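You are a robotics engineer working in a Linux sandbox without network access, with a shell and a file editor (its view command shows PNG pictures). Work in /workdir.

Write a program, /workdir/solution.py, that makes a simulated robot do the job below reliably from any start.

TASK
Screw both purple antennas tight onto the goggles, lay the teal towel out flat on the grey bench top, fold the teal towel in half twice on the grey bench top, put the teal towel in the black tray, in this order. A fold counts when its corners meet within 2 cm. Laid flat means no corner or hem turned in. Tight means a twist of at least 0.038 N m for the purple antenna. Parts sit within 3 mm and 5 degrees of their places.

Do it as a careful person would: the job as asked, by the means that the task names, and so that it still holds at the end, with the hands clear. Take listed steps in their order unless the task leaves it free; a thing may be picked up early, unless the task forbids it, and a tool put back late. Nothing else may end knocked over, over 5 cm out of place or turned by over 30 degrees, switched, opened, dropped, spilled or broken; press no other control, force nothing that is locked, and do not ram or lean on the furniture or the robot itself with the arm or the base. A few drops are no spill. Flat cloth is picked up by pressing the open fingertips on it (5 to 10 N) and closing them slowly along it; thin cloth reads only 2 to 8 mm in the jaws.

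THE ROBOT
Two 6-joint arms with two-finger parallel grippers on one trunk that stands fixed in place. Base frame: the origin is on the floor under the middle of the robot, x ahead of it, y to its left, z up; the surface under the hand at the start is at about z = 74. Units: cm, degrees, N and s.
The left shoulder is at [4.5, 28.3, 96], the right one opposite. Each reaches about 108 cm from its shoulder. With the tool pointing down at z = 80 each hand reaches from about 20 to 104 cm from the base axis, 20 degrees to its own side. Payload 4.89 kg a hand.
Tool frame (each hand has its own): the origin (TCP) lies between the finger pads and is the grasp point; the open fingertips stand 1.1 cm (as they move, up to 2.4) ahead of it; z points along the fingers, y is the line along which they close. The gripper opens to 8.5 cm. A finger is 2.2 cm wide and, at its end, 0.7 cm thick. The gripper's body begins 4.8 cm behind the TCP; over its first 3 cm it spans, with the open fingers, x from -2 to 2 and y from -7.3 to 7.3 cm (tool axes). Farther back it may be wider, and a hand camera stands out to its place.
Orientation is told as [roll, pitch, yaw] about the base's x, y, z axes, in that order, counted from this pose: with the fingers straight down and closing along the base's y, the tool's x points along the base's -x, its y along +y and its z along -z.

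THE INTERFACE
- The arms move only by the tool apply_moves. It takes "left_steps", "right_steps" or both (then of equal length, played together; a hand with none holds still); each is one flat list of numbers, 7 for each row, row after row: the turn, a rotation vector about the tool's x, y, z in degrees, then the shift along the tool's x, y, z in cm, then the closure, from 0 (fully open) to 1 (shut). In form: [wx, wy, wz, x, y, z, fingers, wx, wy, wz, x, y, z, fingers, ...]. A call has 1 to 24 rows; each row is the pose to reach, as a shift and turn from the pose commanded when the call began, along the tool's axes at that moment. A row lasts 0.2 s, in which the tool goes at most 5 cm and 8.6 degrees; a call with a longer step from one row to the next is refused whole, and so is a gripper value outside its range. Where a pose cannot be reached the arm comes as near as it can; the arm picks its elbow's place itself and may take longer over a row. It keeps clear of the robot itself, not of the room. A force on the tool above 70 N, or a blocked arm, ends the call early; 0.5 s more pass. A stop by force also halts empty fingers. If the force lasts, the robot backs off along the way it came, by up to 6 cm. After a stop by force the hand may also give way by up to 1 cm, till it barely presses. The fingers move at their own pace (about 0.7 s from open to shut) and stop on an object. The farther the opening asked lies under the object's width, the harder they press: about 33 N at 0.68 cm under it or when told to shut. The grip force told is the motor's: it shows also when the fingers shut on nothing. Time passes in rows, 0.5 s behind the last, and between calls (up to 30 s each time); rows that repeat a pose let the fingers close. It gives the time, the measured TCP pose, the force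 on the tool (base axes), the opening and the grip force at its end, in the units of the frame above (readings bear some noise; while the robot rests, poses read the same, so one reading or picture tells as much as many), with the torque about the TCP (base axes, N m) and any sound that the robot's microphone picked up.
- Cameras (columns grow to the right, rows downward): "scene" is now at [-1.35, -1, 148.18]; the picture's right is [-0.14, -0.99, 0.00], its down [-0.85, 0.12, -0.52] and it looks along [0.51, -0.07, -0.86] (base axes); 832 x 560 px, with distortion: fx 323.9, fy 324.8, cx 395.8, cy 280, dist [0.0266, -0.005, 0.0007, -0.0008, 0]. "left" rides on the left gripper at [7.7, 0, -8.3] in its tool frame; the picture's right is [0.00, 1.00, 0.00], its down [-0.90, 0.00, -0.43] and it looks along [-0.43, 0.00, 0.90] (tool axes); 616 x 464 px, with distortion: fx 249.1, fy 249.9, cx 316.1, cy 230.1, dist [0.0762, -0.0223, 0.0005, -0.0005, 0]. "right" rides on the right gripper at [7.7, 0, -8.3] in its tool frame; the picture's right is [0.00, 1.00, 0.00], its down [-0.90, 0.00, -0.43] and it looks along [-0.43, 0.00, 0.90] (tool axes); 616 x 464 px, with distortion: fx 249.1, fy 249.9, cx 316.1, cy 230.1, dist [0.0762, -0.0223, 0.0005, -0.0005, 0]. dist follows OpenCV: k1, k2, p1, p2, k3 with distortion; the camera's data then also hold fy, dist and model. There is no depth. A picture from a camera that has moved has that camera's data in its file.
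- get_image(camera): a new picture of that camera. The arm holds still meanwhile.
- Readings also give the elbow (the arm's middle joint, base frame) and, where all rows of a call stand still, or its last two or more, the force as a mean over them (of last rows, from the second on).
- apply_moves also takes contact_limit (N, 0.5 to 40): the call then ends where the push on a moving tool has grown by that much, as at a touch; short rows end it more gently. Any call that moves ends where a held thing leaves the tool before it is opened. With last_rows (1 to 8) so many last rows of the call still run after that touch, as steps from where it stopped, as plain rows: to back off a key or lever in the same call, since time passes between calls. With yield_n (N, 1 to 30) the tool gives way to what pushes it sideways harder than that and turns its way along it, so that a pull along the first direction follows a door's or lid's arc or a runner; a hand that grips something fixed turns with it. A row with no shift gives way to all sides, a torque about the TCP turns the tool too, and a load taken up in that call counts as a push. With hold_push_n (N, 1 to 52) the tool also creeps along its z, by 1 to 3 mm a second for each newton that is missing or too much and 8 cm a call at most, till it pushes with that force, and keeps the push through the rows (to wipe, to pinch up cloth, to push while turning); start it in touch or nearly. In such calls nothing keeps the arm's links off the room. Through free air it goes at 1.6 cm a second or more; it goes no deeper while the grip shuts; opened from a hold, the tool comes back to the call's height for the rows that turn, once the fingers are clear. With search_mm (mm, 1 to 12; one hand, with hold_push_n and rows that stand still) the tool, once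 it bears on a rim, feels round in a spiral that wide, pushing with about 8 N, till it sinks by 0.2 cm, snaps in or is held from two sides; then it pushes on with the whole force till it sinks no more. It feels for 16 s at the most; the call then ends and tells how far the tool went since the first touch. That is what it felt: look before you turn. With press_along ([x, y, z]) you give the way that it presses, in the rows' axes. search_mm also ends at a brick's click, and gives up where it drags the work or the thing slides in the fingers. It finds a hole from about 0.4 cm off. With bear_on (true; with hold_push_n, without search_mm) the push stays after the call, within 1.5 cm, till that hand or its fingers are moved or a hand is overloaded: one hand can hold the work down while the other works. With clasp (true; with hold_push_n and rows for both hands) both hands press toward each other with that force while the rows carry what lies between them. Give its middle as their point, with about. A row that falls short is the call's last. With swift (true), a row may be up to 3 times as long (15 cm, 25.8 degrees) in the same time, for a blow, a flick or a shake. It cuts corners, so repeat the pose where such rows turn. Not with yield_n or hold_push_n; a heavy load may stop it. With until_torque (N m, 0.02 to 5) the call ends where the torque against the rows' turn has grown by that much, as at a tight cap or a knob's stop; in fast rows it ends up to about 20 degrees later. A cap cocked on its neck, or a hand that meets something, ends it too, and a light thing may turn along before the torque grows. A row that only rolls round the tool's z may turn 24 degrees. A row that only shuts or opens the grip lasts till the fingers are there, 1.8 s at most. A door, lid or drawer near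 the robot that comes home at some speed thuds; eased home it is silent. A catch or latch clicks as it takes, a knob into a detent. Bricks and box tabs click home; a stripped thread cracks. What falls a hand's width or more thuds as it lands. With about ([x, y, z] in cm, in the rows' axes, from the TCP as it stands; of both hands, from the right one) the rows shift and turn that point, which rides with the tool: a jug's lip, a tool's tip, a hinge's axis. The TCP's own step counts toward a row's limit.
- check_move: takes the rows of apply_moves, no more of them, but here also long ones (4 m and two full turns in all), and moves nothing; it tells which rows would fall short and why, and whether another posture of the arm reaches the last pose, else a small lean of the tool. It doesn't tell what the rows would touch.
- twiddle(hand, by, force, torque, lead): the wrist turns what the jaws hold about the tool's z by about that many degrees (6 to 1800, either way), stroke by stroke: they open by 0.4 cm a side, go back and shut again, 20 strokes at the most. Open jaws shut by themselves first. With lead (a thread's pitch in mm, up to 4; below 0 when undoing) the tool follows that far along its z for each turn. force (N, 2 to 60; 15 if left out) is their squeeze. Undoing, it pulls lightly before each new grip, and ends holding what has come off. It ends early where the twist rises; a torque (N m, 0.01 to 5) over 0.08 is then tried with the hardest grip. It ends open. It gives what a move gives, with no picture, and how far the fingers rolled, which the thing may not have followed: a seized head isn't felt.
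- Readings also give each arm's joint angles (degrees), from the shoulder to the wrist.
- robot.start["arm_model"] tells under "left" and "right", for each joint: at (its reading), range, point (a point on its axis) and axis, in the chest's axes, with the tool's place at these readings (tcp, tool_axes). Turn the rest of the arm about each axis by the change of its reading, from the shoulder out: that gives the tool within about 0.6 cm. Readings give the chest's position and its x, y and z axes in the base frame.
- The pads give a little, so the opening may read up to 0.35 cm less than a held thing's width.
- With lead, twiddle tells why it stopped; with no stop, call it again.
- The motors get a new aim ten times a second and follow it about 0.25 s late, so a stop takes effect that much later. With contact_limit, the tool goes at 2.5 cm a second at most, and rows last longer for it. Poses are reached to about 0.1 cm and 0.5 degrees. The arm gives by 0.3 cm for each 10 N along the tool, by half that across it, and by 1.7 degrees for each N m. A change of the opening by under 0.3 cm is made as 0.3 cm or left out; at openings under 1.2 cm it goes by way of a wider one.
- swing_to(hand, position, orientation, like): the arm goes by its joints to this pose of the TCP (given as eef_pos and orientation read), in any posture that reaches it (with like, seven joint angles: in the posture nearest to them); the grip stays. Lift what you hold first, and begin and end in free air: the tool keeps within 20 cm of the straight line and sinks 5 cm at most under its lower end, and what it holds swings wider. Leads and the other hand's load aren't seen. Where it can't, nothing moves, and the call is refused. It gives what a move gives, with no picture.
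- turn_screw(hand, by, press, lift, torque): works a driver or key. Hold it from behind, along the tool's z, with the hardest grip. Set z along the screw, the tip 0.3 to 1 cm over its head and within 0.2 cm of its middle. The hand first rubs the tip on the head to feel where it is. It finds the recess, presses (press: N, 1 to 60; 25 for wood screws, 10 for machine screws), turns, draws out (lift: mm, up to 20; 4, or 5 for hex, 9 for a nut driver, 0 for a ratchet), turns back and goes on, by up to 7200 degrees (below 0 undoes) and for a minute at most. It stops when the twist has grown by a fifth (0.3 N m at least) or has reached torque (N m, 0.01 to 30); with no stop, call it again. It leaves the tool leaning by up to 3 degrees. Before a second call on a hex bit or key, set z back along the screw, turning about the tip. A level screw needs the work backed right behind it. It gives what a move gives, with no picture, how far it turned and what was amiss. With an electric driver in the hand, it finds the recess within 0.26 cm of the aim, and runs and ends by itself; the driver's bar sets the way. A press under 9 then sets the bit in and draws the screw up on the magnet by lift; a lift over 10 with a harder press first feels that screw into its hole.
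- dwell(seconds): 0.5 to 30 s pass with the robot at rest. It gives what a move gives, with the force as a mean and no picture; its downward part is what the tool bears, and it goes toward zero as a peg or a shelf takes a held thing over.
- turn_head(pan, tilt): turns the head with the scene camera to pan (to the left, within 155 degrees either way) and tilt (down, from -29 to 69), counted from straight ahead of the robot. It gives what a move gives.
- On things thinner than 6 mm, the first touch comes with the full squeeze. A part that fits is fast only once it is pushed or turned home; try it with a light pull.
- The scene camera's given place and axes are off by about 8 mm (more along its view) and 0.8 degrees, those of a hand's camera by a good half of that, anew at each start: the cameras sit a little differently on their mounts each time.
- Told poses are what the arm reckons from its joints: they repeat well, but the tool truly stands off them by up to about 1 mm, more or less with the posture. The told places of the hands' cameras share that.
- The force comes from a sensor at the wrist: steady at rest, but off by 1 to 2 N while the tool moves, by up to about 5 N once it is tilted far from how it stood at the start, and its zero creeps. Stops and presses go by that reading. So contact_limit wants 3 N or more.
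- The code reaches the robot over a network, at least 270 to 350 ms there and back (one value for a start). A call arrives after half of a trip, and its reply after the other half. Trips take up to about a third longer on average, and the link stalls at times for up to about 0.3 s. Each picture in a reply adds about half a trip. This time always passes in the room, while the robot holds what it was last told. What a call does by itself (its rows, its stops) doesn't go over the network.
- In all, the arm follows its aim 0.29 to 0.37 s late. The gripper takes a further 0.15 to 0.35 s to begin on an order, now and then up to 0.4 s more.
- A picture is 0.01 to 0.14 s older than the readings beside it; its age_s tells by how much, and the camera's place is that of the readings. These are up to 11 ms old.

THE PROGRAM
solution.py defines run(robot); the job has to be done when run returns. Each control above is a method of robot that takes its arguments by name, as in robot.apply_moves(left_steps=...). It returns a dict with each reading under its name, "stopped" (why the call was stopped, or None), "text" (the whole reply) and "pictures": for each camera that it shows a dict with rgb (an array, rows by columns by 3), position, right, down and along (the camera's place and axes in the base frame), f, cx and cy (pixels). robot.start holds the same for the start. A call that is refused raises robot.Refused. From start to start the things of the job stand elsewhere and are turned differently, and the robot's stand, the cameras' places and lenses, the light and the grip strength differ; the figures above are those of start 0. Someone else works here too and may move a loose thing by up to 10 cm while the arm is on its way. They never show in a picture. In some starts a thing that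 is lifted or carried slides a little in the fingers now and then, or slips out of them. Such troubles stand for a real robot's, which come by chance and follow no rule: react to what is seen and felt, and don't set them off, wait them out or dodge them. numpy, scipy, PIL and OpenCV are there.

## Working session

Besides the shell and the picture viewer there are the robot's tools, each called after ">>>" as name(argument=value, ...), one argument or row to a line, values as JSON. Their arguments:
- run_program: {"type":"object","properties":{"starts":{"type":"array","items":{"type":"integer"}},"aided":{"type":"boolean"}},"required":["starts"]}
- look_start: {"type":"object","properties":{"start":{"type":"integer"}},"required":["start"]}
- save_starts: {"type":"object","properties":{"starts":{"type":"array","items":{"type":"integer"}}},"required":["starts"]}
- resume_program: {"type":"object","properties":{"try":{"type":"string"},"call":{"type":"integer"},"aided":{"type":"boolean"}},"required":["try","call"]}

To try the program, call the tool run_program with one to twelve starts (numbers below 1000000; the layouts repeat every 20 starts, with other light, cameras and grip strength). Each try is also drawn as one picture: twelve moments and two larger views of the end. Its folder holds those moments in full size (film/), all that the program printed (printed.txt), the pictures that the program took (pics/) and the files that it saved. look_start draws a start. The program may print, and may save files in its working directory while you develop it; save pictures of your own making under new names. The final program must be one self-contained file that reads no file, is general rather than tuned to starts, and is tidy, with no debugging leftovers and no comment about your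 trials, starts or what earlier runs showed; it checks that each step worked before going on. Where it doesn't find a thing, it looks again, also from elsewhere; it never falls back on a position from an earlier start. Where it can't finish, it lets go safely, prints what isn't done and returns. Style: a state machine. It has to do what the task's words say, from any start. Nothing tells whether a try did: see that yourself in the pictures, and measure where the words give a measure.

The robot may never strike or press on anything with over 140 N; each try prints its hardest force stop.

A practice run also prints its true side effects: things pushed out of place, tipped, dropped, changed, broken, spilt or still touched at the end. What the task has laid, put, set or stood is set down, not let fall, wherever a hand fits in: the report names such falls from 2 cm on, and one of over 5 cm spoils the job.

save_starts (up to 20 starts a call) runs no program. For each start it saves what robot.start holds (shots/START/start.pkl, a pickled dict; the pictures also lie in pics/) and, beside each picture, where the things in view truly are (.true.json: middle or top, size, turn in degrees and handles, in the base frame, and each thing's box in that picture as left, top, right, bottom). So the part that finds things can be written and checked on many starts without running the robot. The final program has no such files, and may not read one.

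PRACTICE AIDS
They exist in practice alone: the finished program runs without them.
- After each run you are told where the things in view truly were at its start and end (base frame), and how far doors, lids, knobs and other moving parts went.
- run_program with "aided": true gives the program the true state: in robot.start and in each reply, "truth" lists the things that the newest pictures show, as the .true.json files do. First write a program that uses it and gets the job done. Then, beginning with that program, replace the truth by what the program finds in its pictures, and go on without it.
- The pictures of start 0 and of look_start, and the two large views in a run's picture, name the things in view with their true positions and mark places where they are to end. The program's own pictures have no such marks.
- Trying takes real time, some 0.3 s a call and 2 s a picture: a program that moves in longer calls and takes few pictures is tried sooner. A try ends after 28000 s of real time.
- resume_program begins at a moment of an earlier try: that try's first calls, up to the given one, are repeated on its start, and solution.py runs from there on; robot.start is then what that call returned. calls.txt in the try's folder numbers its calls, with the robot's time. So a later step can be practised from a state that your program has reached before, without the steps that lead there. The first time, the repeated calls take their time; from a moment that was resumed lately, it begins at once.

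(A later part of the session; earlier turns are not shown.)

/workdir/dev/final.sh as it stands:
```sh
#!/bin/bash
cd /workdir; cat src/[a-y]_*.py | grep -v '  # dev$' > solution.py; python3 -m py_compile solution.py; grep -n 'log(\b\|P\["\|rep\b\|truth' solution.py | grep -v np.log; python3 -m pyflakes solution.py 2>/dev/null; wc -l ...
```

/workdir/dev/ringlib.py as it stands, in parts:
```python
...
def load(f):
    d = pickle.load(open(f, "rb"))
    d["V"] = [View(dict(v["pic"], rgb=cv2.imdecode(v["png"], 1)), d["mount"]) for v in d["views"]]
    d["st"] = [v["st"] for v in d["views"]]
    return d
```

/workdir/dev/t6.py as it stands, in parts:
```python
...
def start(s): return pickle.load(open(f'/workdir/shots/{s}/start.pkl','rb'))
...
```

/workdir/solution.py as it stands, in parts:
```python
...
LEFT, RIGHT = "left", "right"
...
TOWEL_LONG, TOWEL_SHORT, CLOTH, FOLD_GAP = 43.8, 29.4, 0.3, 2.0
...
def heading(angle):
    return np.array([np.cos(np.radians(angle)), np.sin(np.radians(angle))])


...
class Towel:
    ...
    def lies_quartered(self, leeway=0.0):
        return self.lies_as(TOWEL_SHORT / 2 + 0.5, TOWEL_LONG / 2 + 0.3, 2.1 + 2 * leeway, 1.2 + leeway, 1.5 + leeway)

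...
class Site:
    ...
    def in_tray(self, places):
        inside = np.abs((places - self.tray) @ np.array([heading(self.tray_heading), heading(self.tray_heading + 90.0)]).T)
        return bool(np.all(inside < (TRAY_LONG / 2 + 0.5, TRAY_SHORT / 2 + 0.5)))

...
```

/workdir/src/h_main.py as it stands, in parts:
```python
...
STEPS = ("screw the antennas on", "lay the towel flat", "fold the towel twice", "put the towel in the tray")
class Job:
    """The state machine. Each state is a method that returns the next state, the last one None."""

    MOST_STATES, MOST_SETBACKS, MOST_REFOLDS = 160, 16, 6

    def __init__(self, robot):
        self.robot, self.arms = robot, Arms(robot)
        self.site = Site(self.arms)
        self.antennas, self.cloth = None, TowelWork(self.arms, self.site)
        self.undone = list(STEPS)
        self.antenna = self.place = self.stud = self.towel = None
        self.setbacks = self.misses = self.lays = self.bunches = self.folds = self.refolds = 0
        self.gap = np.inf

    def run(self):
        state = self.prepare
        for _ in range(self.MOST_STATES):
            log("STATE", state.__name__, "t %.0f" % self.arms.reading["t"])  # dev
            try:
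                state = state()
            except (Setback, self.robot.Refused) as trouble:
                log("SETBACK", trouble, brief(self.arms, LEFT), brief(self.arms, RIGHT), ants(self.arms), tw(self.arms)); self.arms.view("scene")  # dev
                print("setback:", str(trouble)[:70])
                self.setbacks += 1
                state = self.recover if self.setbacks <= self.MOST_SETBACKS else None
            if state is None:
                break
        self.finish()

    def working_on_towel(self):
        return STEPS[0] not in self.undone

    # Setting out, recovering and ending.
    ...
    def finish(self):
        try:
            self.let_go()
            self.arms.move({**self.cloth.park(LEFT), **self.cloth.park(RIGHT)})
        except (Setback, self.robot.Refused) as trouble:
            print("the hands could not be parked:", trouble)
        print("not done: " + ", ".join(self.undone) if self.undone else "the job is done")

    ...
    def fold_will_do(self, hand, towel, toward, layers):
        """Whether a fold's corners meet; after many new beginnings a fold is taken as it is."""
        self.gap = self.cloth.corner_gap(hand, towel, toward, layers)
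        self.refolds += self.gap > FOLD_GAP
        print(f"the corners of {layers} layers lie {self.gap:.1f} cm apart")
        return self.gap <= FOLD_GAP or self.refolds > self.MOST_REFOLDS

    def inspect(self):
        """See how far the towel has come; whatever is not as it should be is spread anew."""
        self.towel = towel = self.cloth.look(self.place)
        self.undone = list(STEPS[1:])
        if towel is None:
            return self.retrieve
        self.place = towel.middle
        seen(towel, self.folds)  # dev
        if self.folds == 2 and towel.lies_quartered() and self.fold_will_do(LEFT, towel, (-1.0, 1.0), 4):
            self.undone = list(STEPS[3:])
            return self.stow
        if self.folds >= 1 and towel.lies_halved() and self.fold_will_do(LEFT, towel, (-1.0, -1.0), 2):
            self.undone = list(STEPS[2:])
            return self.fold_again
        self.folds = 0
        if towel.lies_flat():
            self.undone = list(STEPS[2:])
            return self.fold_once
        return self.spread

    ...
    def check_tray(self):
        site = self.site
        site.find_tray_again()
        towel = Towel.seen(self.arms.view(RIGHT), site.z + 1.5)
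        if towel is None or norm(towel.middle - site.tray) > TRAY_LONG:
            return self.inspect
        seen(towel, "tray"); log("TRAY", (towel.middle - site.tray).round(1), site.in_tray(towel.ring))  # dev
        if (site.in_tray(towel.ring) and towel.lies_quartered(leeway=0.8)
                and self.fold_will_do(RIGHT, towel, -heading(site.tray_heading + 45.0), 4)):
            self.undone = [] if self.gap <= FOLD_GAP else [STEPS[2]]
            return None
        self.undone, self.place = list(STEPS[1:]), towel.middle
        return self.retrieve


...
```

```bash
cd /workdir && sed -n 85,235p src/d_cloth.py; sed -n 250,560p src/g_towel.py; ls; ls runs 2>/dev/null | tail -3
```

```text
        return np.array([p + u * np.linalg.solve(np.column_stack([u, -v]), q - p)[0]
                         for (p, u), (q, v) in zip(lines[-1:] + lines[:-1], lines)])

    def stray(self, frame):
        """How far the outline strays from a frame at the worst."""
        border = frame.astype(np.float32)
        return max(abs(cv2.pointPolygonTest(border, tuple(map(float, p)), True)) for p in self.ring[::5])

    def shade(self, places):
        """How much darker the cloth is at these places than around them."""
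        brightness = np.log(self.view.light)
        return sample(ndimage.gaussian_filter(brightness, 4.0) - brightness, self.view.project(raised(places, self.z)))

    def hem_shows(self, start, end):
        """The share of a line along which a hem shows, as the outline or as a shadow on cloth below."""
        line = start + np.linspace(0.1, 0.9, 40)[:, None] * (end - start)
        strip = line[:, None] + np.linspace(-2.8, 2.8, 29)[:, None] * heading(azimuth(end - start) + 90)
        inside = self.distance(strip) > 0.8
        return float(np.mean(((self.shade(strip) * inside).max(axis=1) > 0.03) | (self.distance(line) < 1.6)))

    def creased(self, frame, margin=2.2):
        """The area within a frame, away from its sides, that the shadows of hems and creases cover."""
        first, second = frame[1] - frame[0], frame[3] - frame[0]
        a, b = np.meshgrid(*(np.arange(margin, norm(side) - margin, 0.25) / norm(side) for side in (first, second)))
        places = frame[0] + a[..., None] * first + b[..., None] * second
        places += (a * b)[..., None] * (frame[2] - frame[1] - second)
        return float(np.sum(self.shade(places) > 0.04)) * 0.25 ** 2

    def lies_as(self, short, long, slack, stray, cut):
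        """Whether the outline is that of a rectangle of this size, none of whose corners is cut short."""
        frame = self.frame()
        return bool(np.all(np.abs(np.sort(sides_of(frame)) - (short, short, long, long)) < slack)
                    and self.stray(frame) < stray and self.distance(frame).max() < cut)

    def lies_flat(self):
        return (self.lies_as(TOWEL_SHORT, TOWEL_LONG - 1.0, 3.0, 2.8, 1.8) and self.area > 0.93 * TOWEL_SHORT * TOWEL_LONG
                and self.creased(self.frame()) < 4.0)

    def lies_halved(self):
        return self.lies_as(TOWEL_SHORT / 2 + 0.5, TOWEL_LONG, 2.0, 1.4, 1.7)

    def lies_quartered(self, leeway=0.0):
        return self.lies_as(TOWEL_SHORT / 2 + 0.5, TOWEL_LONG / 2 + 0.3, 2.1 + 2 * leeway, 1.2 + leeway, 1.5 + leeway)

    def soundest_hem(self):
        """Of a nearly open towel, the corners of the long side that is least cut short."""
        frame = self.frame()
        corners = [corner_of(frame, k) for k in range(4)]
        for corner in corners:
            corner.tip = self.ring[np.argmin(self.ring @ corner.inward)]
        gaps = np.maximum(self.distance(frame), 1.3)
        k = min(range(4), key=lambda k: max(gaps[k], gaps[(k + 1) % 4])
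                + 0.5 * abs(norm(corners[k].tip - corners[(k + 1) % 4].tip) - TOWEL_LONG))
        return corners[k], corners[(k + 1) % 4]

    def long_hems(self):
        """Pairs of corners that a long hem joins, the cloth to the left of the way from first to second."""
        corners, hems = self.corners(), []
        for first, second in itertools.permutations(corners, 2):
            way = azimuth(second.tip - first.tip)
            leans = wrap(azimuth(first.inward) - way), wrap(way + 180 - azimuth(second.inward))
            fits = abs(norm(second.tip - first.tip) - TOWEL_LONG) < 3.5 and all(-5 < lean < 75 for lean in leans)
            if fits and any(c.angle > 75 and abs(lean - c.angle / 2) < 14 for c, lean in zip((first, second), leans)):
                hems.append((self.hem_shows(first.tip, second.tip), first, second))
        return sorted(hems, key=lambda hem: -hem[0])

    def hem_to_lay_by(self, trust_folds):
        """The corners of a long hem by which the towel can be laid flat, or None."""
        if self.area > 0.85 * TOWEL_SHORT * TOWEL_LONG:
            return self.soundest_hem()
        hems = [hem for hem in self.long_hems() if hem[0] > 0.6 and trust_folds]
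        return max(hems, key=lambda hem: hem[0] - 0.01 * (abs(hem[1].angle - 90) + abs(hem[2].angle - 90)))[1:] if hems else None


def sides_of(frame):
    return np.linalg.norm(np.roll(frame, -1, axis=0) - frame, axis=1)


def corner_of(frame, k):
    return Corner(frame[k % 4], unit(frame[(k + 1) % 4] - frame[k % 4]) + unit(frame[(k - 1) % 4] - frame[k % 4]))


def right_end(frame, length):
    """The index of the frame's corner that begins its right-hand end, an end between sides of this length."""
    ends = [k for k in range(4) if abs(sides_of(frame)[k - 1] - length) < 3.5]
    return min(ends, key=lambda k: frame[k, 1] + frame[(k + 1) % 4, 1])


def tip_sightlines(view, corner, sides, z):
    """The lines of sight to what looks like a tip of cloth near a corner, and how clearly each shows.

    A tip is where the cloth's colour falls off both ways, be it toward the ground or into the shadow on a lower layer.
    """
    pixels = view.project(raised(corner + grid(np.zeros(2), 5.5, 0.06) @ sides, z))
    rgb = cv2.GaussianBlur(view.rgb.astype(np.float32), (0, 0), 0.7)
    plan = sample(np.log(np.maximum(rgb[..., 1:].mean(axis=2) - rgb[..., 0], 0.0) + 12.0), pixels)
    x, y, xx, xy, yy = (ndimage.gaussian_filter(plan, 4.0, order) * 4.0 ** sum(order)
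                        for order in ((1, 0), (0, 1), (2, 0), (1, 1), (0, 2)))
    pointed = (-(xx + yy) / 2 - 1.1 * np.hypot((xx - yy) / 2, xy)) * (x + y > 0.7 * np.hypot(x, y))
    unhidden = (pixels[..., 1] < CLEAR_ROWS) | (np.abs(pixels[..., 0] - view.lens[0, 2]) < BETWEEN_FINGERS)
    unhidden &= np.all((pixels > 4) & (pixels < np.array(rgb.shape[1::-1]) - 5), axis=-1)
    on_cloth = ndimage.maximum_filter(sample(view.paint("teal").astype(np.float32), pixels), 9) > 0.5
    peaks = (pointed == ndimage.maximum_filter(pointed, 7)) & (pointed > 0.03) & on_cloth & ndimage.binary_erosion(unhidden, iterations=8)
    return [(unit(view.rays(pixel)[0]), min(value / 0.06, 1.0)) for pixel, value in zip(pixels[peaks], pointed[peaks])]


def find_tips(views, corner, sides, z, most):
    """The tips of the layers at a corner: the points in which the sightlines of many views meet.

    Points well along the first, shorter side need more support, since the fingers leave ridges there.
    """
    lines = [(k, np.eye(3) - np.outer(ray, ray), weight) for k, view in enumerate(views)
             for ray, weight in tip_sightlines(view, corner, sides, z + 2.0)]
    if not lines:
        return []
    owner, across, weights = map(np.array, zip(*lines))
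    offsets = np.einsum("nij,nj->ni", across, [views[k].position for k in owner])
    first, second = np.nonzero(owner[:, None] < owner)
    points = np.linalg.solve(across[first] + across[second] + 1e-9 * np.eye(3), (offsets[first] + offsets[second])[..., None])[..., 0]
    points = points[(np.abs(points[:, 2] - z - 3.3) < 3.7) & (np.linalg.norm(points[:, :2] - corner, axis=1) < 4.5)]
    misses = np.linalg.norm(np.einsum("nij,pj->pni", across, points) - offsets, axis=2)
    votes, tips = weights * np.exp(-0.5 * (misses / 0.14) ** 2), []
    doubt = 3.0 * np.maximum((points[:, :2] - corner) @ sides[0] - 1.3, 0.0)
    while len(tips) < most:
        support = sum(votes[:, owner == k].max(axis=1, initial=0.0) for k in range(len(views))) - doubt
        if support.max(initial=0.0) < 2.0:
            break
        best = np.argmax(support)
        tips.append(np.linalg.solve(np.einsum("n,nij->ij", votes[best], across), votes[best] @ offsets))
        votes = votes * (misses[best] > 0.3)
    return tips
            for share, z in ((0.0, top), (1.0, top), (1.0, site.z + 5.0)):
                arms.play(arms.paths({hand: arms.upright(hand, at(place + share * shift, z), arms.yaw(hand), 0.0)
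                                      for hand, place in zip(held, places)}, 3.0))
        arms.jaws(dict.fromkeys(HANDS, 5.0))
        for hand in HANDS:
            arms.play(arms.paths({hand: self.above(hand, max(site.z + 21.0 - arms.aim[hand].position[2], 0.0))}, 4.0))


class TowelWork(ClothHands):
    """Spreads, folds and stows the towel, using the free lane of the bench."""

    AHEAD = np.array([1.0, 0.0])
    OFFSET = 0.9  # The first fold lays the upper layer so far to the left; the second fold's bend takes that up.
    BITE = 3.6
    ROUND_CORNER = np.array([(8, 9), (3, 13), (-1, 18), (-1, 9), (-9, 3), (0, 0), (-9, -2), (0, -9), (8, -5)])

    def lane(self):
        """The middle of the place where the towel is spread."""
        return np.array([self.site.near + TOWEL_SHORT / 2, self.site.right + TOWEL_LONG / 2])

    def far_hem(self):
        """How far out the held hem ends when the towel is drawn away from the robot."""
        return max(self.site.near, self.site.front + 11.0) + TOWEL_SHORT

    # Spreading.

    def retrieve(self, near):
        """With the right hand, find the towel wherever it lies, take it by its bulk and lay it on the lane."""
        arms, site = self.arms, self.site
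        arms.move(self.park(LEFT))

        def cloth_in(view):
            places = find_paint(view, "teal", site.z)
            return places if len(places) > 200 else None

        places = site.search("the towel", cloth_in, near)
        places = site.search("the towel", cloth_in, places.mean(axis=0))
        depth = spatial.cKDTree(places).query_ball_point(places, 4.0, return_length=True) / 200
        room = [min(site.clearance(place), 7.0) - max(arms.cramped(RIGHT, at(place, site.z)) + 3.0, 0.0) for place in places]
        place = places[np.argmax(4.0 * depth + room)]
        axes = arms.upright(RIGHT, at(place, site.z + 2.0), 0.0, 6.5).axes
        arms.move({RIGHT: [arms.upright(RIGHT, at(place, site.z + 16.0), 0.0, 6.5), Pose(at(place, site.z + 10.0), axes, 6.5)]})
        arms.play(arms.paths({RIGHT: fingertips_at(at(place, site.z), axes, 6.5)}, 0.5), contact_limit=4.0)
        arms.jaws({RIGHT: 0.0}, rows=16, hold_push_n=6.0)
        arms.move({RIGHT: self.shut_at(RIGHT, place, 44.0, 0.0)}, step=3.0)
        self.confirm([RIGHT])
        end = np.array([site.near + 14.0, site.right + 6.0])
        arms.move({RIGHT: [self.shut_at(RIGHT, end + (0.0, aside), clearance, 0.0) for aside, clearance in ((0.0, 44.0), (6.0, 4.0))]})
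        self.release([RIGHT], 6.5)

    def free_corners(self, towel):
        """The tips of a heap that the left hand can take without touching anything else, the most corner-like first."""
        site = self.site
        return sorted((corner for corner in towel.corners() if self.arms.reaches(LEFT, at(corner.tip, self.height(3.0)))
                       and site.clearance(corner.tip) > 5.0 and np.all(corner.tip > (site.front + 3.0, self.left_hands_limit() - 5.0))),
                      key=lambda corner: abs(corner.angle - 85.0) / 15.0 - min(site.clearance(corner.tip), 12.0))

    def draw_out(self, corner, layers, bite):
        """Hang the towel from a corner and lay it along the lane; returns its far end and how far off that is."""
        arms, site = self.arms, self.site
        start, lane = np.array([site.near + 2.0, site.right - 3.0]), 68.0
        way = heading(lane)
        turning = wrap(lane + 180.0 - azimuth(corner.inward))
        yaw = arms.easier_yaw(LEFT, corner.tip, azimuth(corner.inward), start + 30 * way, turning)
        corner = self.pinch({LEFT: corner}, {LEFT: yaw}, layers, bite)[LEFT]
        arms.move({LEFT: [self.shut_at(LEFT, corner.tip + (0.0, 4.0), 24.0, yaw),
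                          self.shut_at(LEFT, start + 6 * way, 50.0, yaw + turning),
                          self.shut_at(LEFT, start, 56.0, yaw + turning)]})
        self.confirm([LEFT])
        arms.move({LEFT: [self.shut_at(LEFT, start + run * way, clearance, yaw + turning)
                          for run, clearance in ((16.0, 49.0), (32.0, 37.0), (62.0, 7.0), (68.0, 2.0))]}, step=4.0)
        self.confirm([LEFT])
        arms.move({RIGHT: arms.upright(RIGHT, at(start + 18 * way, site.z + 24.0), lane, JAW_MAX)})
        towel, held = Towel(arms.view(RIGHT), site.z + CLOTH), arms.aim[LEFT].position[:2]
        tail = max(towel.corners(), key=lambda c: norm(c.tip - held), default=None)
        if tail is None:
            raise Setback("the towel's far end is not in view")
        log("TAIL", tail.tip.round(1), "%.0f %.0f len %.1f" % (tail.angle, azimuth(tail.inward), norm(tail.tip - held)), tw(arms))  # dev
        return tail, norm(tail.tip - held)

    def lay_diagonal(self, tail):
        """With one corner in the left hand, take the opposite one and lay the towel out between them."""
        arms, site = self.arms, self.site
        self.pinch({RIGHT: tail}, {RIGHT: azimuth(tail.inward)}, 1, 0.8)
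        self.link_hands()
        end = np.array([site.near + 1.0, site.right])
        line = next((line for line in range(90, 55, -5)
                     if arms.reaches(RIGHT, at(end + (TOWEL_SHORT + 1) * heading(line - 56), self.height(2.0)))), 60)
        middle, back = end + 25 * heading(line), heading(line - 90)
        self.carry([(middle + 16 * back, 27.0, line), (middle + 32 * back, 25.0, line)], step=4.5)
        self.tauten(np.hypot(TOWEL_LONG, TOWEL_SHORT) - 1.5, 1.2)
        self.carry([(middle + run * back, clearance, line) for run, clearance in ((25, 19), (6, 4), (0, 0.7))])
        self.release(HANDS)

    def open_heap(self, corner):
        """Work from any tip of a heap to two opposite corners, and lay the towel out between those."""
        for attempt in range(3):
            if attempt:
                self.release([LEFT])
                self.arms.move(self.park(RIGHT))
            corner, length = self.draw_out(corner, *((1, 0.8) if attempt else (2, 1.5)))
            if length > (45.0 if attempt else 48.0):
                break
        self.lay_diagonal(corner)

    def hang_by_hem(self, corners, start, way):
        """Take the corners of a long hem and hang the towel over a place, from which it will go this way."""
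        self.take_edge(corners, start)
        middle, line, _ = self.line()
        self.carry([(middle[:2] + 2 * way, 13.0, line), (start + 7 * way, TOWEL_SHORT + 5, 90), (start, TOWEL_SHORT + 2, 90)], 4.5)
        self.tauten(TOWEL_LONG)

    def lay_flat(self, first, second):
        """Hang the towel from the corners of a long hem and draw it onto the bench."""
        site = self.site
        outward = first.tip[1] < second.tip[1]
        way = self.AHEAD if outward else -self.AHEAD
        end = np.array([self.far_hem() if outward else max(site.near + 1.0, min(site.front + 19.5, 42.0)), self.lane()[1]])
        start = end - (TOWEL_SHORT + 9) * way
        self.hang_by_hem({RIGHT: first, LEFT: second} if outward else {LEFT: first, RIGHT: second}, start, way)
        self.draw_flat(start, way)

    def draw_flat(self, start, way):
        """From where it hangs, draw the towel onto the bench behind its held hem."""
        self.carry([(start + run * way, clearance, 90) for run, clearance in (
            (12, TOWEL_SHORT - 4), (TOWEL_SHORT + 4, 4.0), (TOWEL_SHORT + 9, 0.5))], step=3.0)
        self.release_hem(1)

    # Folding.

    def corner_gap(self, hand, towel, toward, layers):
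        """Look from many sides at the towel's outermost corner in a direction; returns how far apart its layers end."""
        arms, frame, views = self.arms, towel.frame(), []
        k = int(np.argmax(frame @ toward))
        sides = np.array([unit(side) for side in sorted((frame[(k + 1) % 4] - frame[k], frame[k - 1] - frame[k]), key=norm)])
        for offsets in self.ROUND_CORNER:
            position = at(frame[k] + offsets @ sides, self.site.z + 13.0)
            if arms.cramped(hand, position) < 8.0:
                wrist_turn = np.clip(arms.wrist_turn(hand, position, azimuth(sides[0])), -155.0, 155.0)
                arms.move({hand: arms.upright(hand, position, arms.facing(hand, position) + wrist_turn, JAW_MAX)})
                views.append(arms.view(hand))
        tips = find_tips(views, frame[k], sides, self.site.z, layers)
        dump_ring(self, hand, views, frame[k], sides, layers, tips)  # dev
        return max((norm((first - second)[:2]) for first, second in itertools.combinations(tips, 2)), default=0.0)

    def tip_below(self, hand, expected, layers, within):
        return Towel(self.arms.view(hand), self.site.z + layers * CLOTH).corner_near(expected, within).tip

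    def fold_once(self, towel, choosy):
        """Hang the towel from its near long hem, drape it onto the bench and bring that hem back onto the other.

        Returns the middle of the strip that this makes. If choosy and a corner is bunched up in the jaws,
        it lays the towel flat again instead and returns None.
        """
        frame = towel.frame()
        k = min((k for k in range(4) if sides_of(frame)[k] > 36), key=lambda k: frame[k, 0] + frame[(k + 1) % 4, 0])
        start = np.array([max(self.site.front + 0.5, 37.5), self.lane()[1]])
        rep = Rep2(self.arms, 1)  # dev
        self.hang_by_hem({LEFT: corner_of(frame, k), RIGHT: corner_of(frame, k + 1)}, start, self.AHEAD)
        if choosy and self.span < TOWEL_LONG - 1.8:
            start[0] = self.far_hem() - TOWEL_SHORT - 9
            self.carry([(start, TOWEL_SHORT + 2, 90)])
            self.draw_flat(start, self.AHEAD)
            return None
        self.carry([(start + run * self.AHEAD, clearance, 90)
                    for run, clearance in ((4, TOWEL_SHORT - 4), (18, 16.5), (28, 12), (18, 9.5), (14, 7.5))], step=3.0)
        rep("UNDER", start)  # dev
        tips = {hand: self.tip_below(hand, Corner(start + (6.5, SIDE[hand] * TOWEL_LONG / 2), (1.0, -SIDE[hand])), 1, 8.0)
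                for hand in HANDS}
        line = azimuth(tips[LEFT] - tips[RIGHT])
        back = heading(line - 90)
        end = (tips[LEFT] + tips[RIGHT]) / 2 + self.OFFSET * heading(line) - 0.4 * back
        self.carry([(end + run * back, clearance, line + 0.7) for run, clearance in ((4, 4.5), (1.2, 2.1), (0, 0.6))], step=1.5)
        self.release_hem(2)
        rep("FOLD1", end)  # dev
        return end + TOWEL_SHORT / 4 * back

    def take_end(self, grip, corner):
        """Gather both layers of the strip's end into the jaws; corner is its loose corner."""
        arms, opening = self.arms, grip.FLAP + 1.0
        above = grip.poses(corner.tip, 1.0, 11.0, 6.0, opening)
        arms.move({hand: [pose.but(shift=at(-SIDE[hand] * 8.0 * grip.across, 7.0)), pose] for hand, pose in above.items()})
        tip = self.tip_below(LEFT, corner, 2, 3.0)
        self.rep.o = tip; self.rep("PICK"); log("   frame-tip", (corner.tip - tip).round(1))  # dev
        axes = {hand: pose.axes for hand, pose in above.items()}
        spots = self.press(grip.places(tip, grip.FLAP - opening / 2), axes, opening, 0.28, 6.0)
        self.gather(spots, axes, opening, grip.way, 0.15)
        self.rep("GRIP"); log("   w", [arms.width(h) for h in HANDS])  # dev
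        self.confirm(HANDS)

    def lead_end(self, grip, tip, stations, step):
        """Lead the held end through stations: how far beyond a tip, how high, how much the fingers lean."""
        poses = [grip.poses(tip, *station) for station in stations]
        self.arms.move({hand: [pair[hand] for pair in poses] for hand in HANDS}, step)
        self.confirm(HANDS)

    def fold_again(self, towel):
        """Lift the strip's right end, draw the strip within the right hand's reach and lay that end on the other.

        Returns the place of the four corners.
        """
        arms, site, frame = self.arms, self.site, towel.frame()
        k = right_end(frame, TOWEL_LONG)
        grip = EndGrip(frame[k - 1] - frame[k], frame[(k + 1) % 4] - frame[k], site.z)
        rep = self.rep = Rep(arms, frame[k - 1], grip.way, grip.across); rep("START")  # dev
        self.take_end(grip, corner_of(frame, k))
        for drawn in range(8, 40):
            tip = frame[k - 1] - drawn * grip.way
            pose = grip.poses(tip, 0.0, 10.0)[RIGHT]
            if arms.reaches(RIGHT, pose.position, pose.axes) or tip[1] - TOWEL_LONG / 2 < site.right - 6.0:
                break
        self.lead_end(grip, tip, ((max(drawn - 42.0, -27.0), 8.0, 10.0), (-34.2, 16.0, 15.0), (-23.0, 16.5), (-13.0, 14.0), (-9.0, 10.0)), 3.0)
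        aim = tip  # dev
        tip = self.tip_below(LEFT, Corner(tip, grip.across - grip.way), 2, 8.0)
        log("   drawn", drawn, (tip - aim).round(1), tip.round(1)); rep.o = tip; rep("UNDER")  # dev
        low, short, wide, goal = 2.6, grip.FLAP - 0.15, grip.FLAP + 1.4, tip - 0.35 * grip.across
        self.lead_end(grip, goal, ((-short - 3.0, low + 3.5), (-short - 0.5, low + 1.0), (-short, low)), 1.5)
        rep("LAID")  # dev
        opened = [grip.poses(goal, width / 2 - short - 0.2, low + 0.3 + 0.1 * width, 0.0, width, min(width + 1.0, wide))
                  for width in (0.6, *np.linspace(0.6, wide, 8))]
        arms.play({hand: [pair[hand] for pair in opened] for hand in HANDS})
        rep("OPEN")  # dev
        apart = {LEFT: at(-8.0 * grip.across, 14.0), RIGHT: at(-14.0 * grip.way, 14.0)}
        arms.move({hand: [arms.aim[hand].but(shift=shift) for shift in (6.0 * UP, apart[hand])] for hand in HANDS}, step=3.0)
        rep("FOLD2")  # dev
        return tip

    # Stowing.

    def slanted(self, place, clearance, yaw, lean):
        """The shut right hand at a place, leaning over the cloth it holds as far as it can, up to this angle."""
        poses = (fingertips_at(at(place, self.site.z + clearance), attitude(yaw, -tilt, yaw), 0.0) for tilt in range(lean, 0, -5))
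        return (next((pose for pose in poses if self.arms.reaches(RIGHT, pose.position, pose.axes)), None)
                or self.shut_at(RIGHT, place, clearance, yaw))

    def stow(self, towel):
        """Pinch all four corners, carry the towel by them and draw it into the tray."""
        arms, site, frame = self.arms, self.site, towel.frame()
        k = int(np.argmax(frame @ (-1.0, 1.0)))
        corner = towel.corner_near(corner_of(frame, k), 6.0)
        long_side = max(frame[(k + 1) % 4] - frame[k], frame[k - 1] - frame[k], key=norm)
        body = frame.mean(axis=0) - corner.tip - self.BITE * corner.inward
        arms.move(self.park(LEFT))
        site.find_tray_again()
        yaw, turning = azimuth(corner.inward), wrap(site.tray_heading - azimuth(long_side))
        trail, length = heading(azimuth(body) + turning), 2 * norm(body) + self.BITE
        end = site.tray - (norm(body) - 1.6) * trail
        arms.move({RIGHT: arms.upright(RIGHT, at(corner.tip, site.z + 24.0), yaw, JAW_MAX)})
        grip = self.pinch({RIGHT: corner}, {RIGHT: yaw}, 4, self.BITE)[RIGHT].tip + self.BITE * corner.inward
        self.rep("SGRIP")  # dev
        arms.move({RIGHT: [self.slanted(grip + run * corner.inward, clearance, yaw, lean) for run, clearance, lean in (
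            (0, 6, 25), (2, 14, 50), (5, 24, 70), (8, length + 13, 70))]}, step=3.0)
        self.rep("HANG")  # dev
        for stations, step in ((((length - 2, length + 13, 70), (length, length + 2, 70)), 3.5),
                               (((length - 6, length - 5, 70), (6, 8, 35), (1.5, 3, 0), (0, TRAY_FLOOR + 0.5, 0)), 2.5)):
            self.confirm([RIGHT])
            arms.move({RIGHT: [self.slanted(end + run * trail, clearance, yaw + turning, lean)
                               for run, clearance, lean in stations]}, step)
        self.rep.o = end - self.BITE * heading(yaw + turning); self.rep.w, self.rep.a = heading(azimuth(self.rep.w) + turning), heading(azimuth(self.rep.a) + turning); self.rep("STOWED")  # dev
        arms.jaws({RIGHT: 2.0})
        arms.jaws({RIGHT: 7.5}, rows=18)
        self.rise([RIGHT])
        self.rep("END")  # dev
__pycache__
dev
pics
runs
shots
solution.py
src
start0
v
074_start417
074_start418
074_start419
```

```bash
cd /workdir && cp -r src dev/src_074 && cp solution.py dev/solution_074.py && python3 - <<'E'
import re
def sub(f,a,b):
    s=open(f).read(); assert s.count(a)==1,(f,a,s.count(a)); open(f,'w').write(s.replace(a,b))
sub('src/g_towel.py','OFFSET = 0.9 ','OFFSET = 1.05 ')
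sub('src/g_towel.py','line + 0.7)','line + 1.2)')
sub('src/d_cloth.py','''    Points well along the first, shorter side need more support, since the fingers leave ridges there.
''','''    Points well along the first, shorter side need more support, since the fingers leave ridges there;
    so do low points well along the other side, where the lowest hem waves.
''')
sub('src/d_cloth.py','''    doubt = 3.0 * np.maximum((points[:, :2] - corner) @ sides[0] - 1.3, 0.0)
''','''    short, long = sides @ (points[:, :2] - corner).T
    doubt = 3.0 * np.maximum(short - 1.3, 0.0) + 1.5 * ((long > 2.0) & (points[:, 2] - z < 1.15))
''')
sub('src/h_main.py','leeway=0.8','leeway=1.0')
sub('src/d_cloth.py','2.1 + 2 * leeway, 1.2 + leeway, 1.5 + leeway','2.1 + 2 * leeway, 1.2 + 0.85 * leeway, 1.5 + 1.1 * leeway')
sub('src/h_main.py','''    MOST_STATES, MOST_SETBACKS, MOST_REFOLDS = 160, 16, 6
''','''    MOST_SETBACKS = 60
    PATIENCE, TIME_LIMIT = 1250.0, 1600.0  # Seconds until a fold is taken as it is, and until the work is given up.
''')
sub('src/h_main.py','self.folds = self.refolds = 0\n        self.gap','self.folds = 0\n        self.gap')
sub('src/h_main.py','''        for _ in range(self.MOST_STATES):
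''','''        while state is not None and self.elapsed() < self.TIME_LIMIT:
''')
sub('src/h_main.py','''            if state is None:
                break
        self.finish()
''','''        self.finish()

    def elapsed(self):
        return self.arms.reading["t"] - self.robot.start["t"]
''')
sub('src/h_main.py','''after many new beginnings a fold is taken as it is."""''','''when time runs short a fold is taken as it is."""''')
sub('src/h_main.py','''        self.refolds += self.gap > FOLD_GAP
''','')
sub('src/h_main.py','self.refolds > self.MOST_REFOLDS','self.elapsed() > self.PATIENCE')
E
grep -n "refolds\|FOLD_GAP\|self.reading" src/*.py; bash dev/final.sh; for d in runs/074_*; do echo $d $(stat -c '%w %y' $d | cut -c12-19,47-55) $(tail -1 $d/calls.txt | cut -c1-60) first=$(ls -tr --time-style=+%T -l $d/pics | sed -n 2p | awk '{print $6}') last=$(ls -t --time-style=+%T -l $d/pics | sed -n 2p | awk '{print $6}'); done; sed -n '/^class Arms/,/def calibrate/p' src/c_arms.py | head -60
```

```text
src/a_head.py:31:TOWEL_LONG, TOWEL_SHORT, CLOTH, FOLD_GAP = 43.8, 29.4, 0.3, 2.0
src/c_arms.py:21:        self.reading = robot.dwell(seconds=0.5)
src/c_arms.py:24:        self.root = {hand: np.array([6.0, 42.0 * SIDE[hand], 0.0]) + self.reading["chest position"] for hand in HANDS}
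src/c_arms.py:27:        axes = Rotation.from_euler("xyz", self.reading[hand + "_orientation"], degrees=True).as_matrix()
src/c_arms.py:28:        return Pose(self.reading[hand + "_eef_pos"], axes @ FINGERS_DOWN,
src/c_arms.py:32:        return self.reading[hand + "_gripper_width"]
src/c_arms.py:38:        return np.array(self.reading[hand + "_ft_force"], float)
src/c_arms.py:118:        self.reading = reply
src/c_arms.py:139:            self.reading = reply = self.robot.apply_moves(**steps, **options)
src/h_main.py:142:        return self.gap <= FOLD_GAP or self.elapsed() > self.PATIENCE
src/h_main.py:212:            self.undone = [] if self.gap <= FOLD_GAP else [STEPS[2]]
1805 solution.py
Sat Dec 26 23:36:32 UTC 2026
runs/074_start410 20:55:39 23:25:30 2301 4824.4 s apply_moves first=00:00:00 last=00:00:00
runs/074_start411 20:55:36 21:55:12 988 2009.6 s apply_moves first=00:00:00 last=00:00:00
runs/074_start412 20:55:06 21:15:43 376 746.5 s apply_moves first=00:00:00 last=00:00:00
runs/074_start413 20:55:42 21:16:57 447 872.8 s apply_moves first=00:00:00 last=00:00:00
runs/074_start414 20:55:05 23:31:11 2364 4896.3 s apply_moves first=00:00:00 last=00:00:00
runs/074_start415 20:55:01 23:03:57 1904 3935.7 s apply_moves first=00:00:00 last=00:00:00
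runs/074_start416 20:55:37 21:15:37 402 833.3 s apply_moves first=00:00:00 last=00:00:00
runs/074_start417 20:55:01 21:55:47 932 1896.5 s apply_moves first=00:00:00 last=00:00:00
runs/074_start418 20:55:06 21:18:52 407 882.2 s apply_moves first=00:00:00 last=00:00:00
runs/074_start419 20:55:06 21:59:13 924 2001.0 s apply_moves first=00:00:00 last=00:00:00
class Arms:
    """Moves the two hands between poses of the base frame and takes their pictures."""

    def __init__(self, robot):
        self.robot = robot
        self.reading = robot.dwell(seconds=0.5)
        self.aim = {hand: self.measured(hand) for hand in HANDS}
        self.mount = {}
        self.root = {hand: np.array([6.0, 42.0 * SIDE[hand], 0.0]) + self.reading["chest position"] for hand in HANDS}

    def measured(self, hand, opening=None):
        axes = Rotation.from_euler("xyz", self.reading[hand + "_orientation"], degrees=True).as_matrix()
        return Pose(self.reading[hand + "_eef_pos"], axes @ FINGERS_DOWN,
                    min(self.width(hand), JAW_MAX) if opening is None else opening)

    def width(self, hand):
        return self.reading[hand + "_gripper_width"]

    def holds(self, hand):
        return self.aim[hand].opening < 0.1 and self.width(hand) > 0.1

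    def force(self, hand):
        return np.array(self.reading[hand + "_ft_force"], float)

    def yaw(self, hand):
        return split_attitude(self.aim[hand].axes)[0]

    def facing(self, hand, position):
        """The yaw at which the wrist stands in the middle of its range."""
        out = position[:2] - self.root[hand][:2]
        return azimuth(out) + SIDE[hand] * np.degrees(np.arcsin(min(1.0, WRIST_OFFSET / norm(out))))

    def wrist_turn(self, hand, position, yaw):
        return wrap(yaw - self.facing(hand, position))

    def easier_yaw(self, hand, place, yaw, later_place=None, later_turn=0.0):
        """The yaw or its opposite, whichever leaves the wrist more room here and after a later turn."""
        swing = 0.0 if later_place is None else wrap(self.facing(hand, later_place) - self.facing(hand, place))

        def strain(choice):
            now = self.wrist_turn(hand, place, choice)
            return max(abs(now), abs(now + later_turn - swing))

        return min((yaw, yaw + 180.0), key=strain)

    def reaches(self, hand, position, axes=FINGERS_DOWN):
        wrist = position - HAND_LENGTH * axes[:, 2]
        across = at(heading(self.facing(hand, wrist) + 90.0), 0.0)
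        wrist = wrist + WRIST_BACK * unit(np.cross(across, axes[:, 2])) + SIDE[hand] * WRIST_OFFSET * across
        return norm(wrist - self.root[hand]) < ARM_SPAN

    def cramped(self, hand, position, axes=FINGERS_DOWN):
        """By how much the wrist would stand too near the arm's root."""
        out = position - HAND_LENGTH * axes[:, 2] - self.root[hand]
        return ARM_NEAR - 0.4 * max(out[2] - 7.0, 0.0) - norm(out[:2])

    def upright(self, hand, position, yaw, opening):
        """A pose with the fingers down, or leaning as little as the arm's reach demands."""
        position = np.array(position, float)
        cramped = self.cramped(hand, position)
```

```bash
cd /workdir && sed -i 's/PATIENCE, TIME_LIMIT = 1250.0, 1600.0/PATIENCE, TIME_LIMIT = 1850.0, 2050.0/' src/h_main.py && bash dev/final.sh && python3 - <<'E'
import pickle,glob
d=pickle.load(open(glob.glob('shots/*/start.pkl')[0],'rb')); print(d['t'])
import solution, numpy as np
print(solution.Job.TIME_LIMIT)
E
sed -n 108,122p src/c_arms.py; diff dev/solution_074.py solution.py
```

```text
1805 solution.py
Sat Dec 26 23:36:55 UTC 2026
0.0
2050.0

    def numbers(self, hand, rows):
        base, flat = self.aim[hand], []
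        for row in rows:
            flat += [*Rotation.from_matrix(base.axes.T @ row.axes).as_rotvec(degrees=True),
                     *(base.axes.T @ (row.position - base.position)), np.clip(1 - row.opening / JAW_MAX, 0, 1)]
        return [float(value) for value in flat]

    def note(self, reply, hands=()):
        """Take in a reply; the named hands are aimed anew at where they stand."""
        self.reading = reply
        for hand in hands:
            self.aim[hand] = self.measured(hand, self.aim[hand].opening)
        return reply

552c552
<         return self.lies_as(TOWEL_SHORT / 2 + 0.5, TOWEL_LONG / 2 + 0.3, 2.1 + 2 * leeway, 1.2 + leeway, 1.5 + leeway)
---
>         return self.lies_as(TOWEL_SHORT / 2 + 0.5, TOWEL_LONG / 2 + 0.3, 2.1 + 2 * leeway, 1.2 + 0.85 * leeway, 1.5 + 1.1 * leeway)
619c619,620
<     Points well along the first, shorter side need more support, since the fingers leave ridges there.
---
>     Points well along the first, shorter side need more support, since the fingers leave ridges there;
>     so do low points well along the other side, where the lowest hem waves.
632c633,634
<     doubt = 3.0 * np.maximum((points[:, :2] - corner) @ sides[0] - 1.3, 0.0)
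---
>     short, long = sides @ (points[:, :2] - corner).T
>     doubt = 3.0 * np.maximum(short - 1.3, 0.0) + 1.5 * ((long > 2.0) & (points[:, 2] - z < 1.15))
1355c1357
<     OFFSET = 0.9  # The first fold lays the upper layer so far to the left; the second fold's bend takes that up.
---
>     OFFSET = 1.05  # The first fold lays the upper layer so far to the left; the second fold's bend takes that up.
1511c1513
<         self.carry([(end + run * back, clearance, line + 0.7) for run, clearance in ((4, 4.5), (1.2, 2.1), (0, 0.6))], step=1.5)
---
>         self.carry([(end + run * back, clearance, line + 1.2) for run, clearance in ((4, 4.5), (1.2, 2.1), (0, 0.6))], step=1.5)
1599c1601,1602
<     MOST_STATES, MOST_SETBACKS, MOST_REFOLDS = 160, 16, 6
---
>     MOST_SETBACKS = 60
>     PATIENCE, TIME_LIMIT = 1850.0, 2050.0  # Seconds until a fold is taken as it is, and until the work is given up.
1607c1610
<         self.setbacks = self.misses = self.lays = self.bunches = self.folds = self.refolds = 0
---
>         self.setbacks = self.misses = self.lays = self.bunches = self.folds = 0
1612c1615
<         for _ in range(self.MOST_STATES):
---
>         while state is not None and self.elapsed() < self.TIME_LIMIT:
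1619,1620d1621
<             if state is None:
<                 break
1622a1624,1626
>     def elapsed(self):
>         return self.arms.reading["t"] - self.robot.start["t"]
> 
1723c1727
<         """Whether a fold's corners meet; after many new beginnings a fold is taken as it is."""
---
>         """Whether a fold's corners meet; when time runs short a fold is taken as it is."""
1725d1728
<         self.refolds += self.gap > FOLD_GAP
1727c1730
<         return self.gap <= FOLD_GAP or self.refolds > self.MOST_REFOLDS
---
>         return self.gap <= FOLD_GAP or self.elapsed() > self.PATIENCE
1793c1796
<         if (site.in_tray(towel.ring) and towel.lies_quartered(leeway=0.8)
---
>         if (site.in_tray(towel.ring) and towel.lies_quartered(leeway=1.0)
```

```bash
cd /workdir && python3 - <<'E'
def sub(f,a,b):
    s=open(f).read(); assert s.count(a)==1,(f,a,s.count(a)); open(f,'w').write(s.replace(a,b))
sub('src/h_main.py','''        if (site.in_tray(towel.ring) and towel.lies_quartered(leeway=1.0)
                and self.fold_will_do(RIGHT, towel, -heading(site.tray_heading + 45.0), 4)):
            self.undone = [] if self.gap <= FOLD_GAP else [STEPS[2]]
''','''        inside = site.in_tray(towel.ring)
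        folded = (inside and towel.lies_quartered(leeway=1.0)
                  and self.fold_will_do(RIGHT, towel, -heading(site.tray_heading + 45.0), 4))
        if folded or (inside and self.elapsed() > self.PATIENCE):
            self.undone = [] if folded and self.gap <= FOLD_GAP else [STEPS[2]]
''')
E
bash dev/final.sh; grep -n "\.note(" solution.py; tail -22 solution.py
```

```text
1807 solution.py
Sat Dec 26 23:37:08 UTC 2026
375:        self.note(self.robot.dwell(seconds=seconds), hands)
394:                self.note(reply, part)
396:                self.note(reply, part)
1087:        self.arms.note(self.arms.robot.twiddle(hand=RIGHT, by=-1400.0, lead=-THREAD_LEAD_MM), [RIGHT])
1208:        arms.note(arms.reading, list(spots))
    def stow(self):
        self.cloth.stow(self.towel)
        return self.check_tray

    def check_tray(self):
        site = self.site
        site.find_tray_again()
        towel = Towel.seen(self.arms.view(RIGHT), site.z + 1.5)
        if towel is None or norm(towel.middle - site.tray) > TRAY_LONG:
            return self.inspect
        inside = site.in_tray(towel.ring)
        folded = (inside and towel.lies_quartered(leeway=1.0)
                  and self.fold_will_do(RIGHT, towel, -heading(site.tray_heading + 45.0), 4))
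        if folded or (inside and self.elapsed() > self.PATIENCE):
            self.undone = [] if folded and self.gap <= FOLD_GAP else [STEPS[2]]
            return None
        self.undone, self.place = list(STEPS[1:]), towel.middle
        return self.retrieve


def run(robot):
    Job(robot).run()
```

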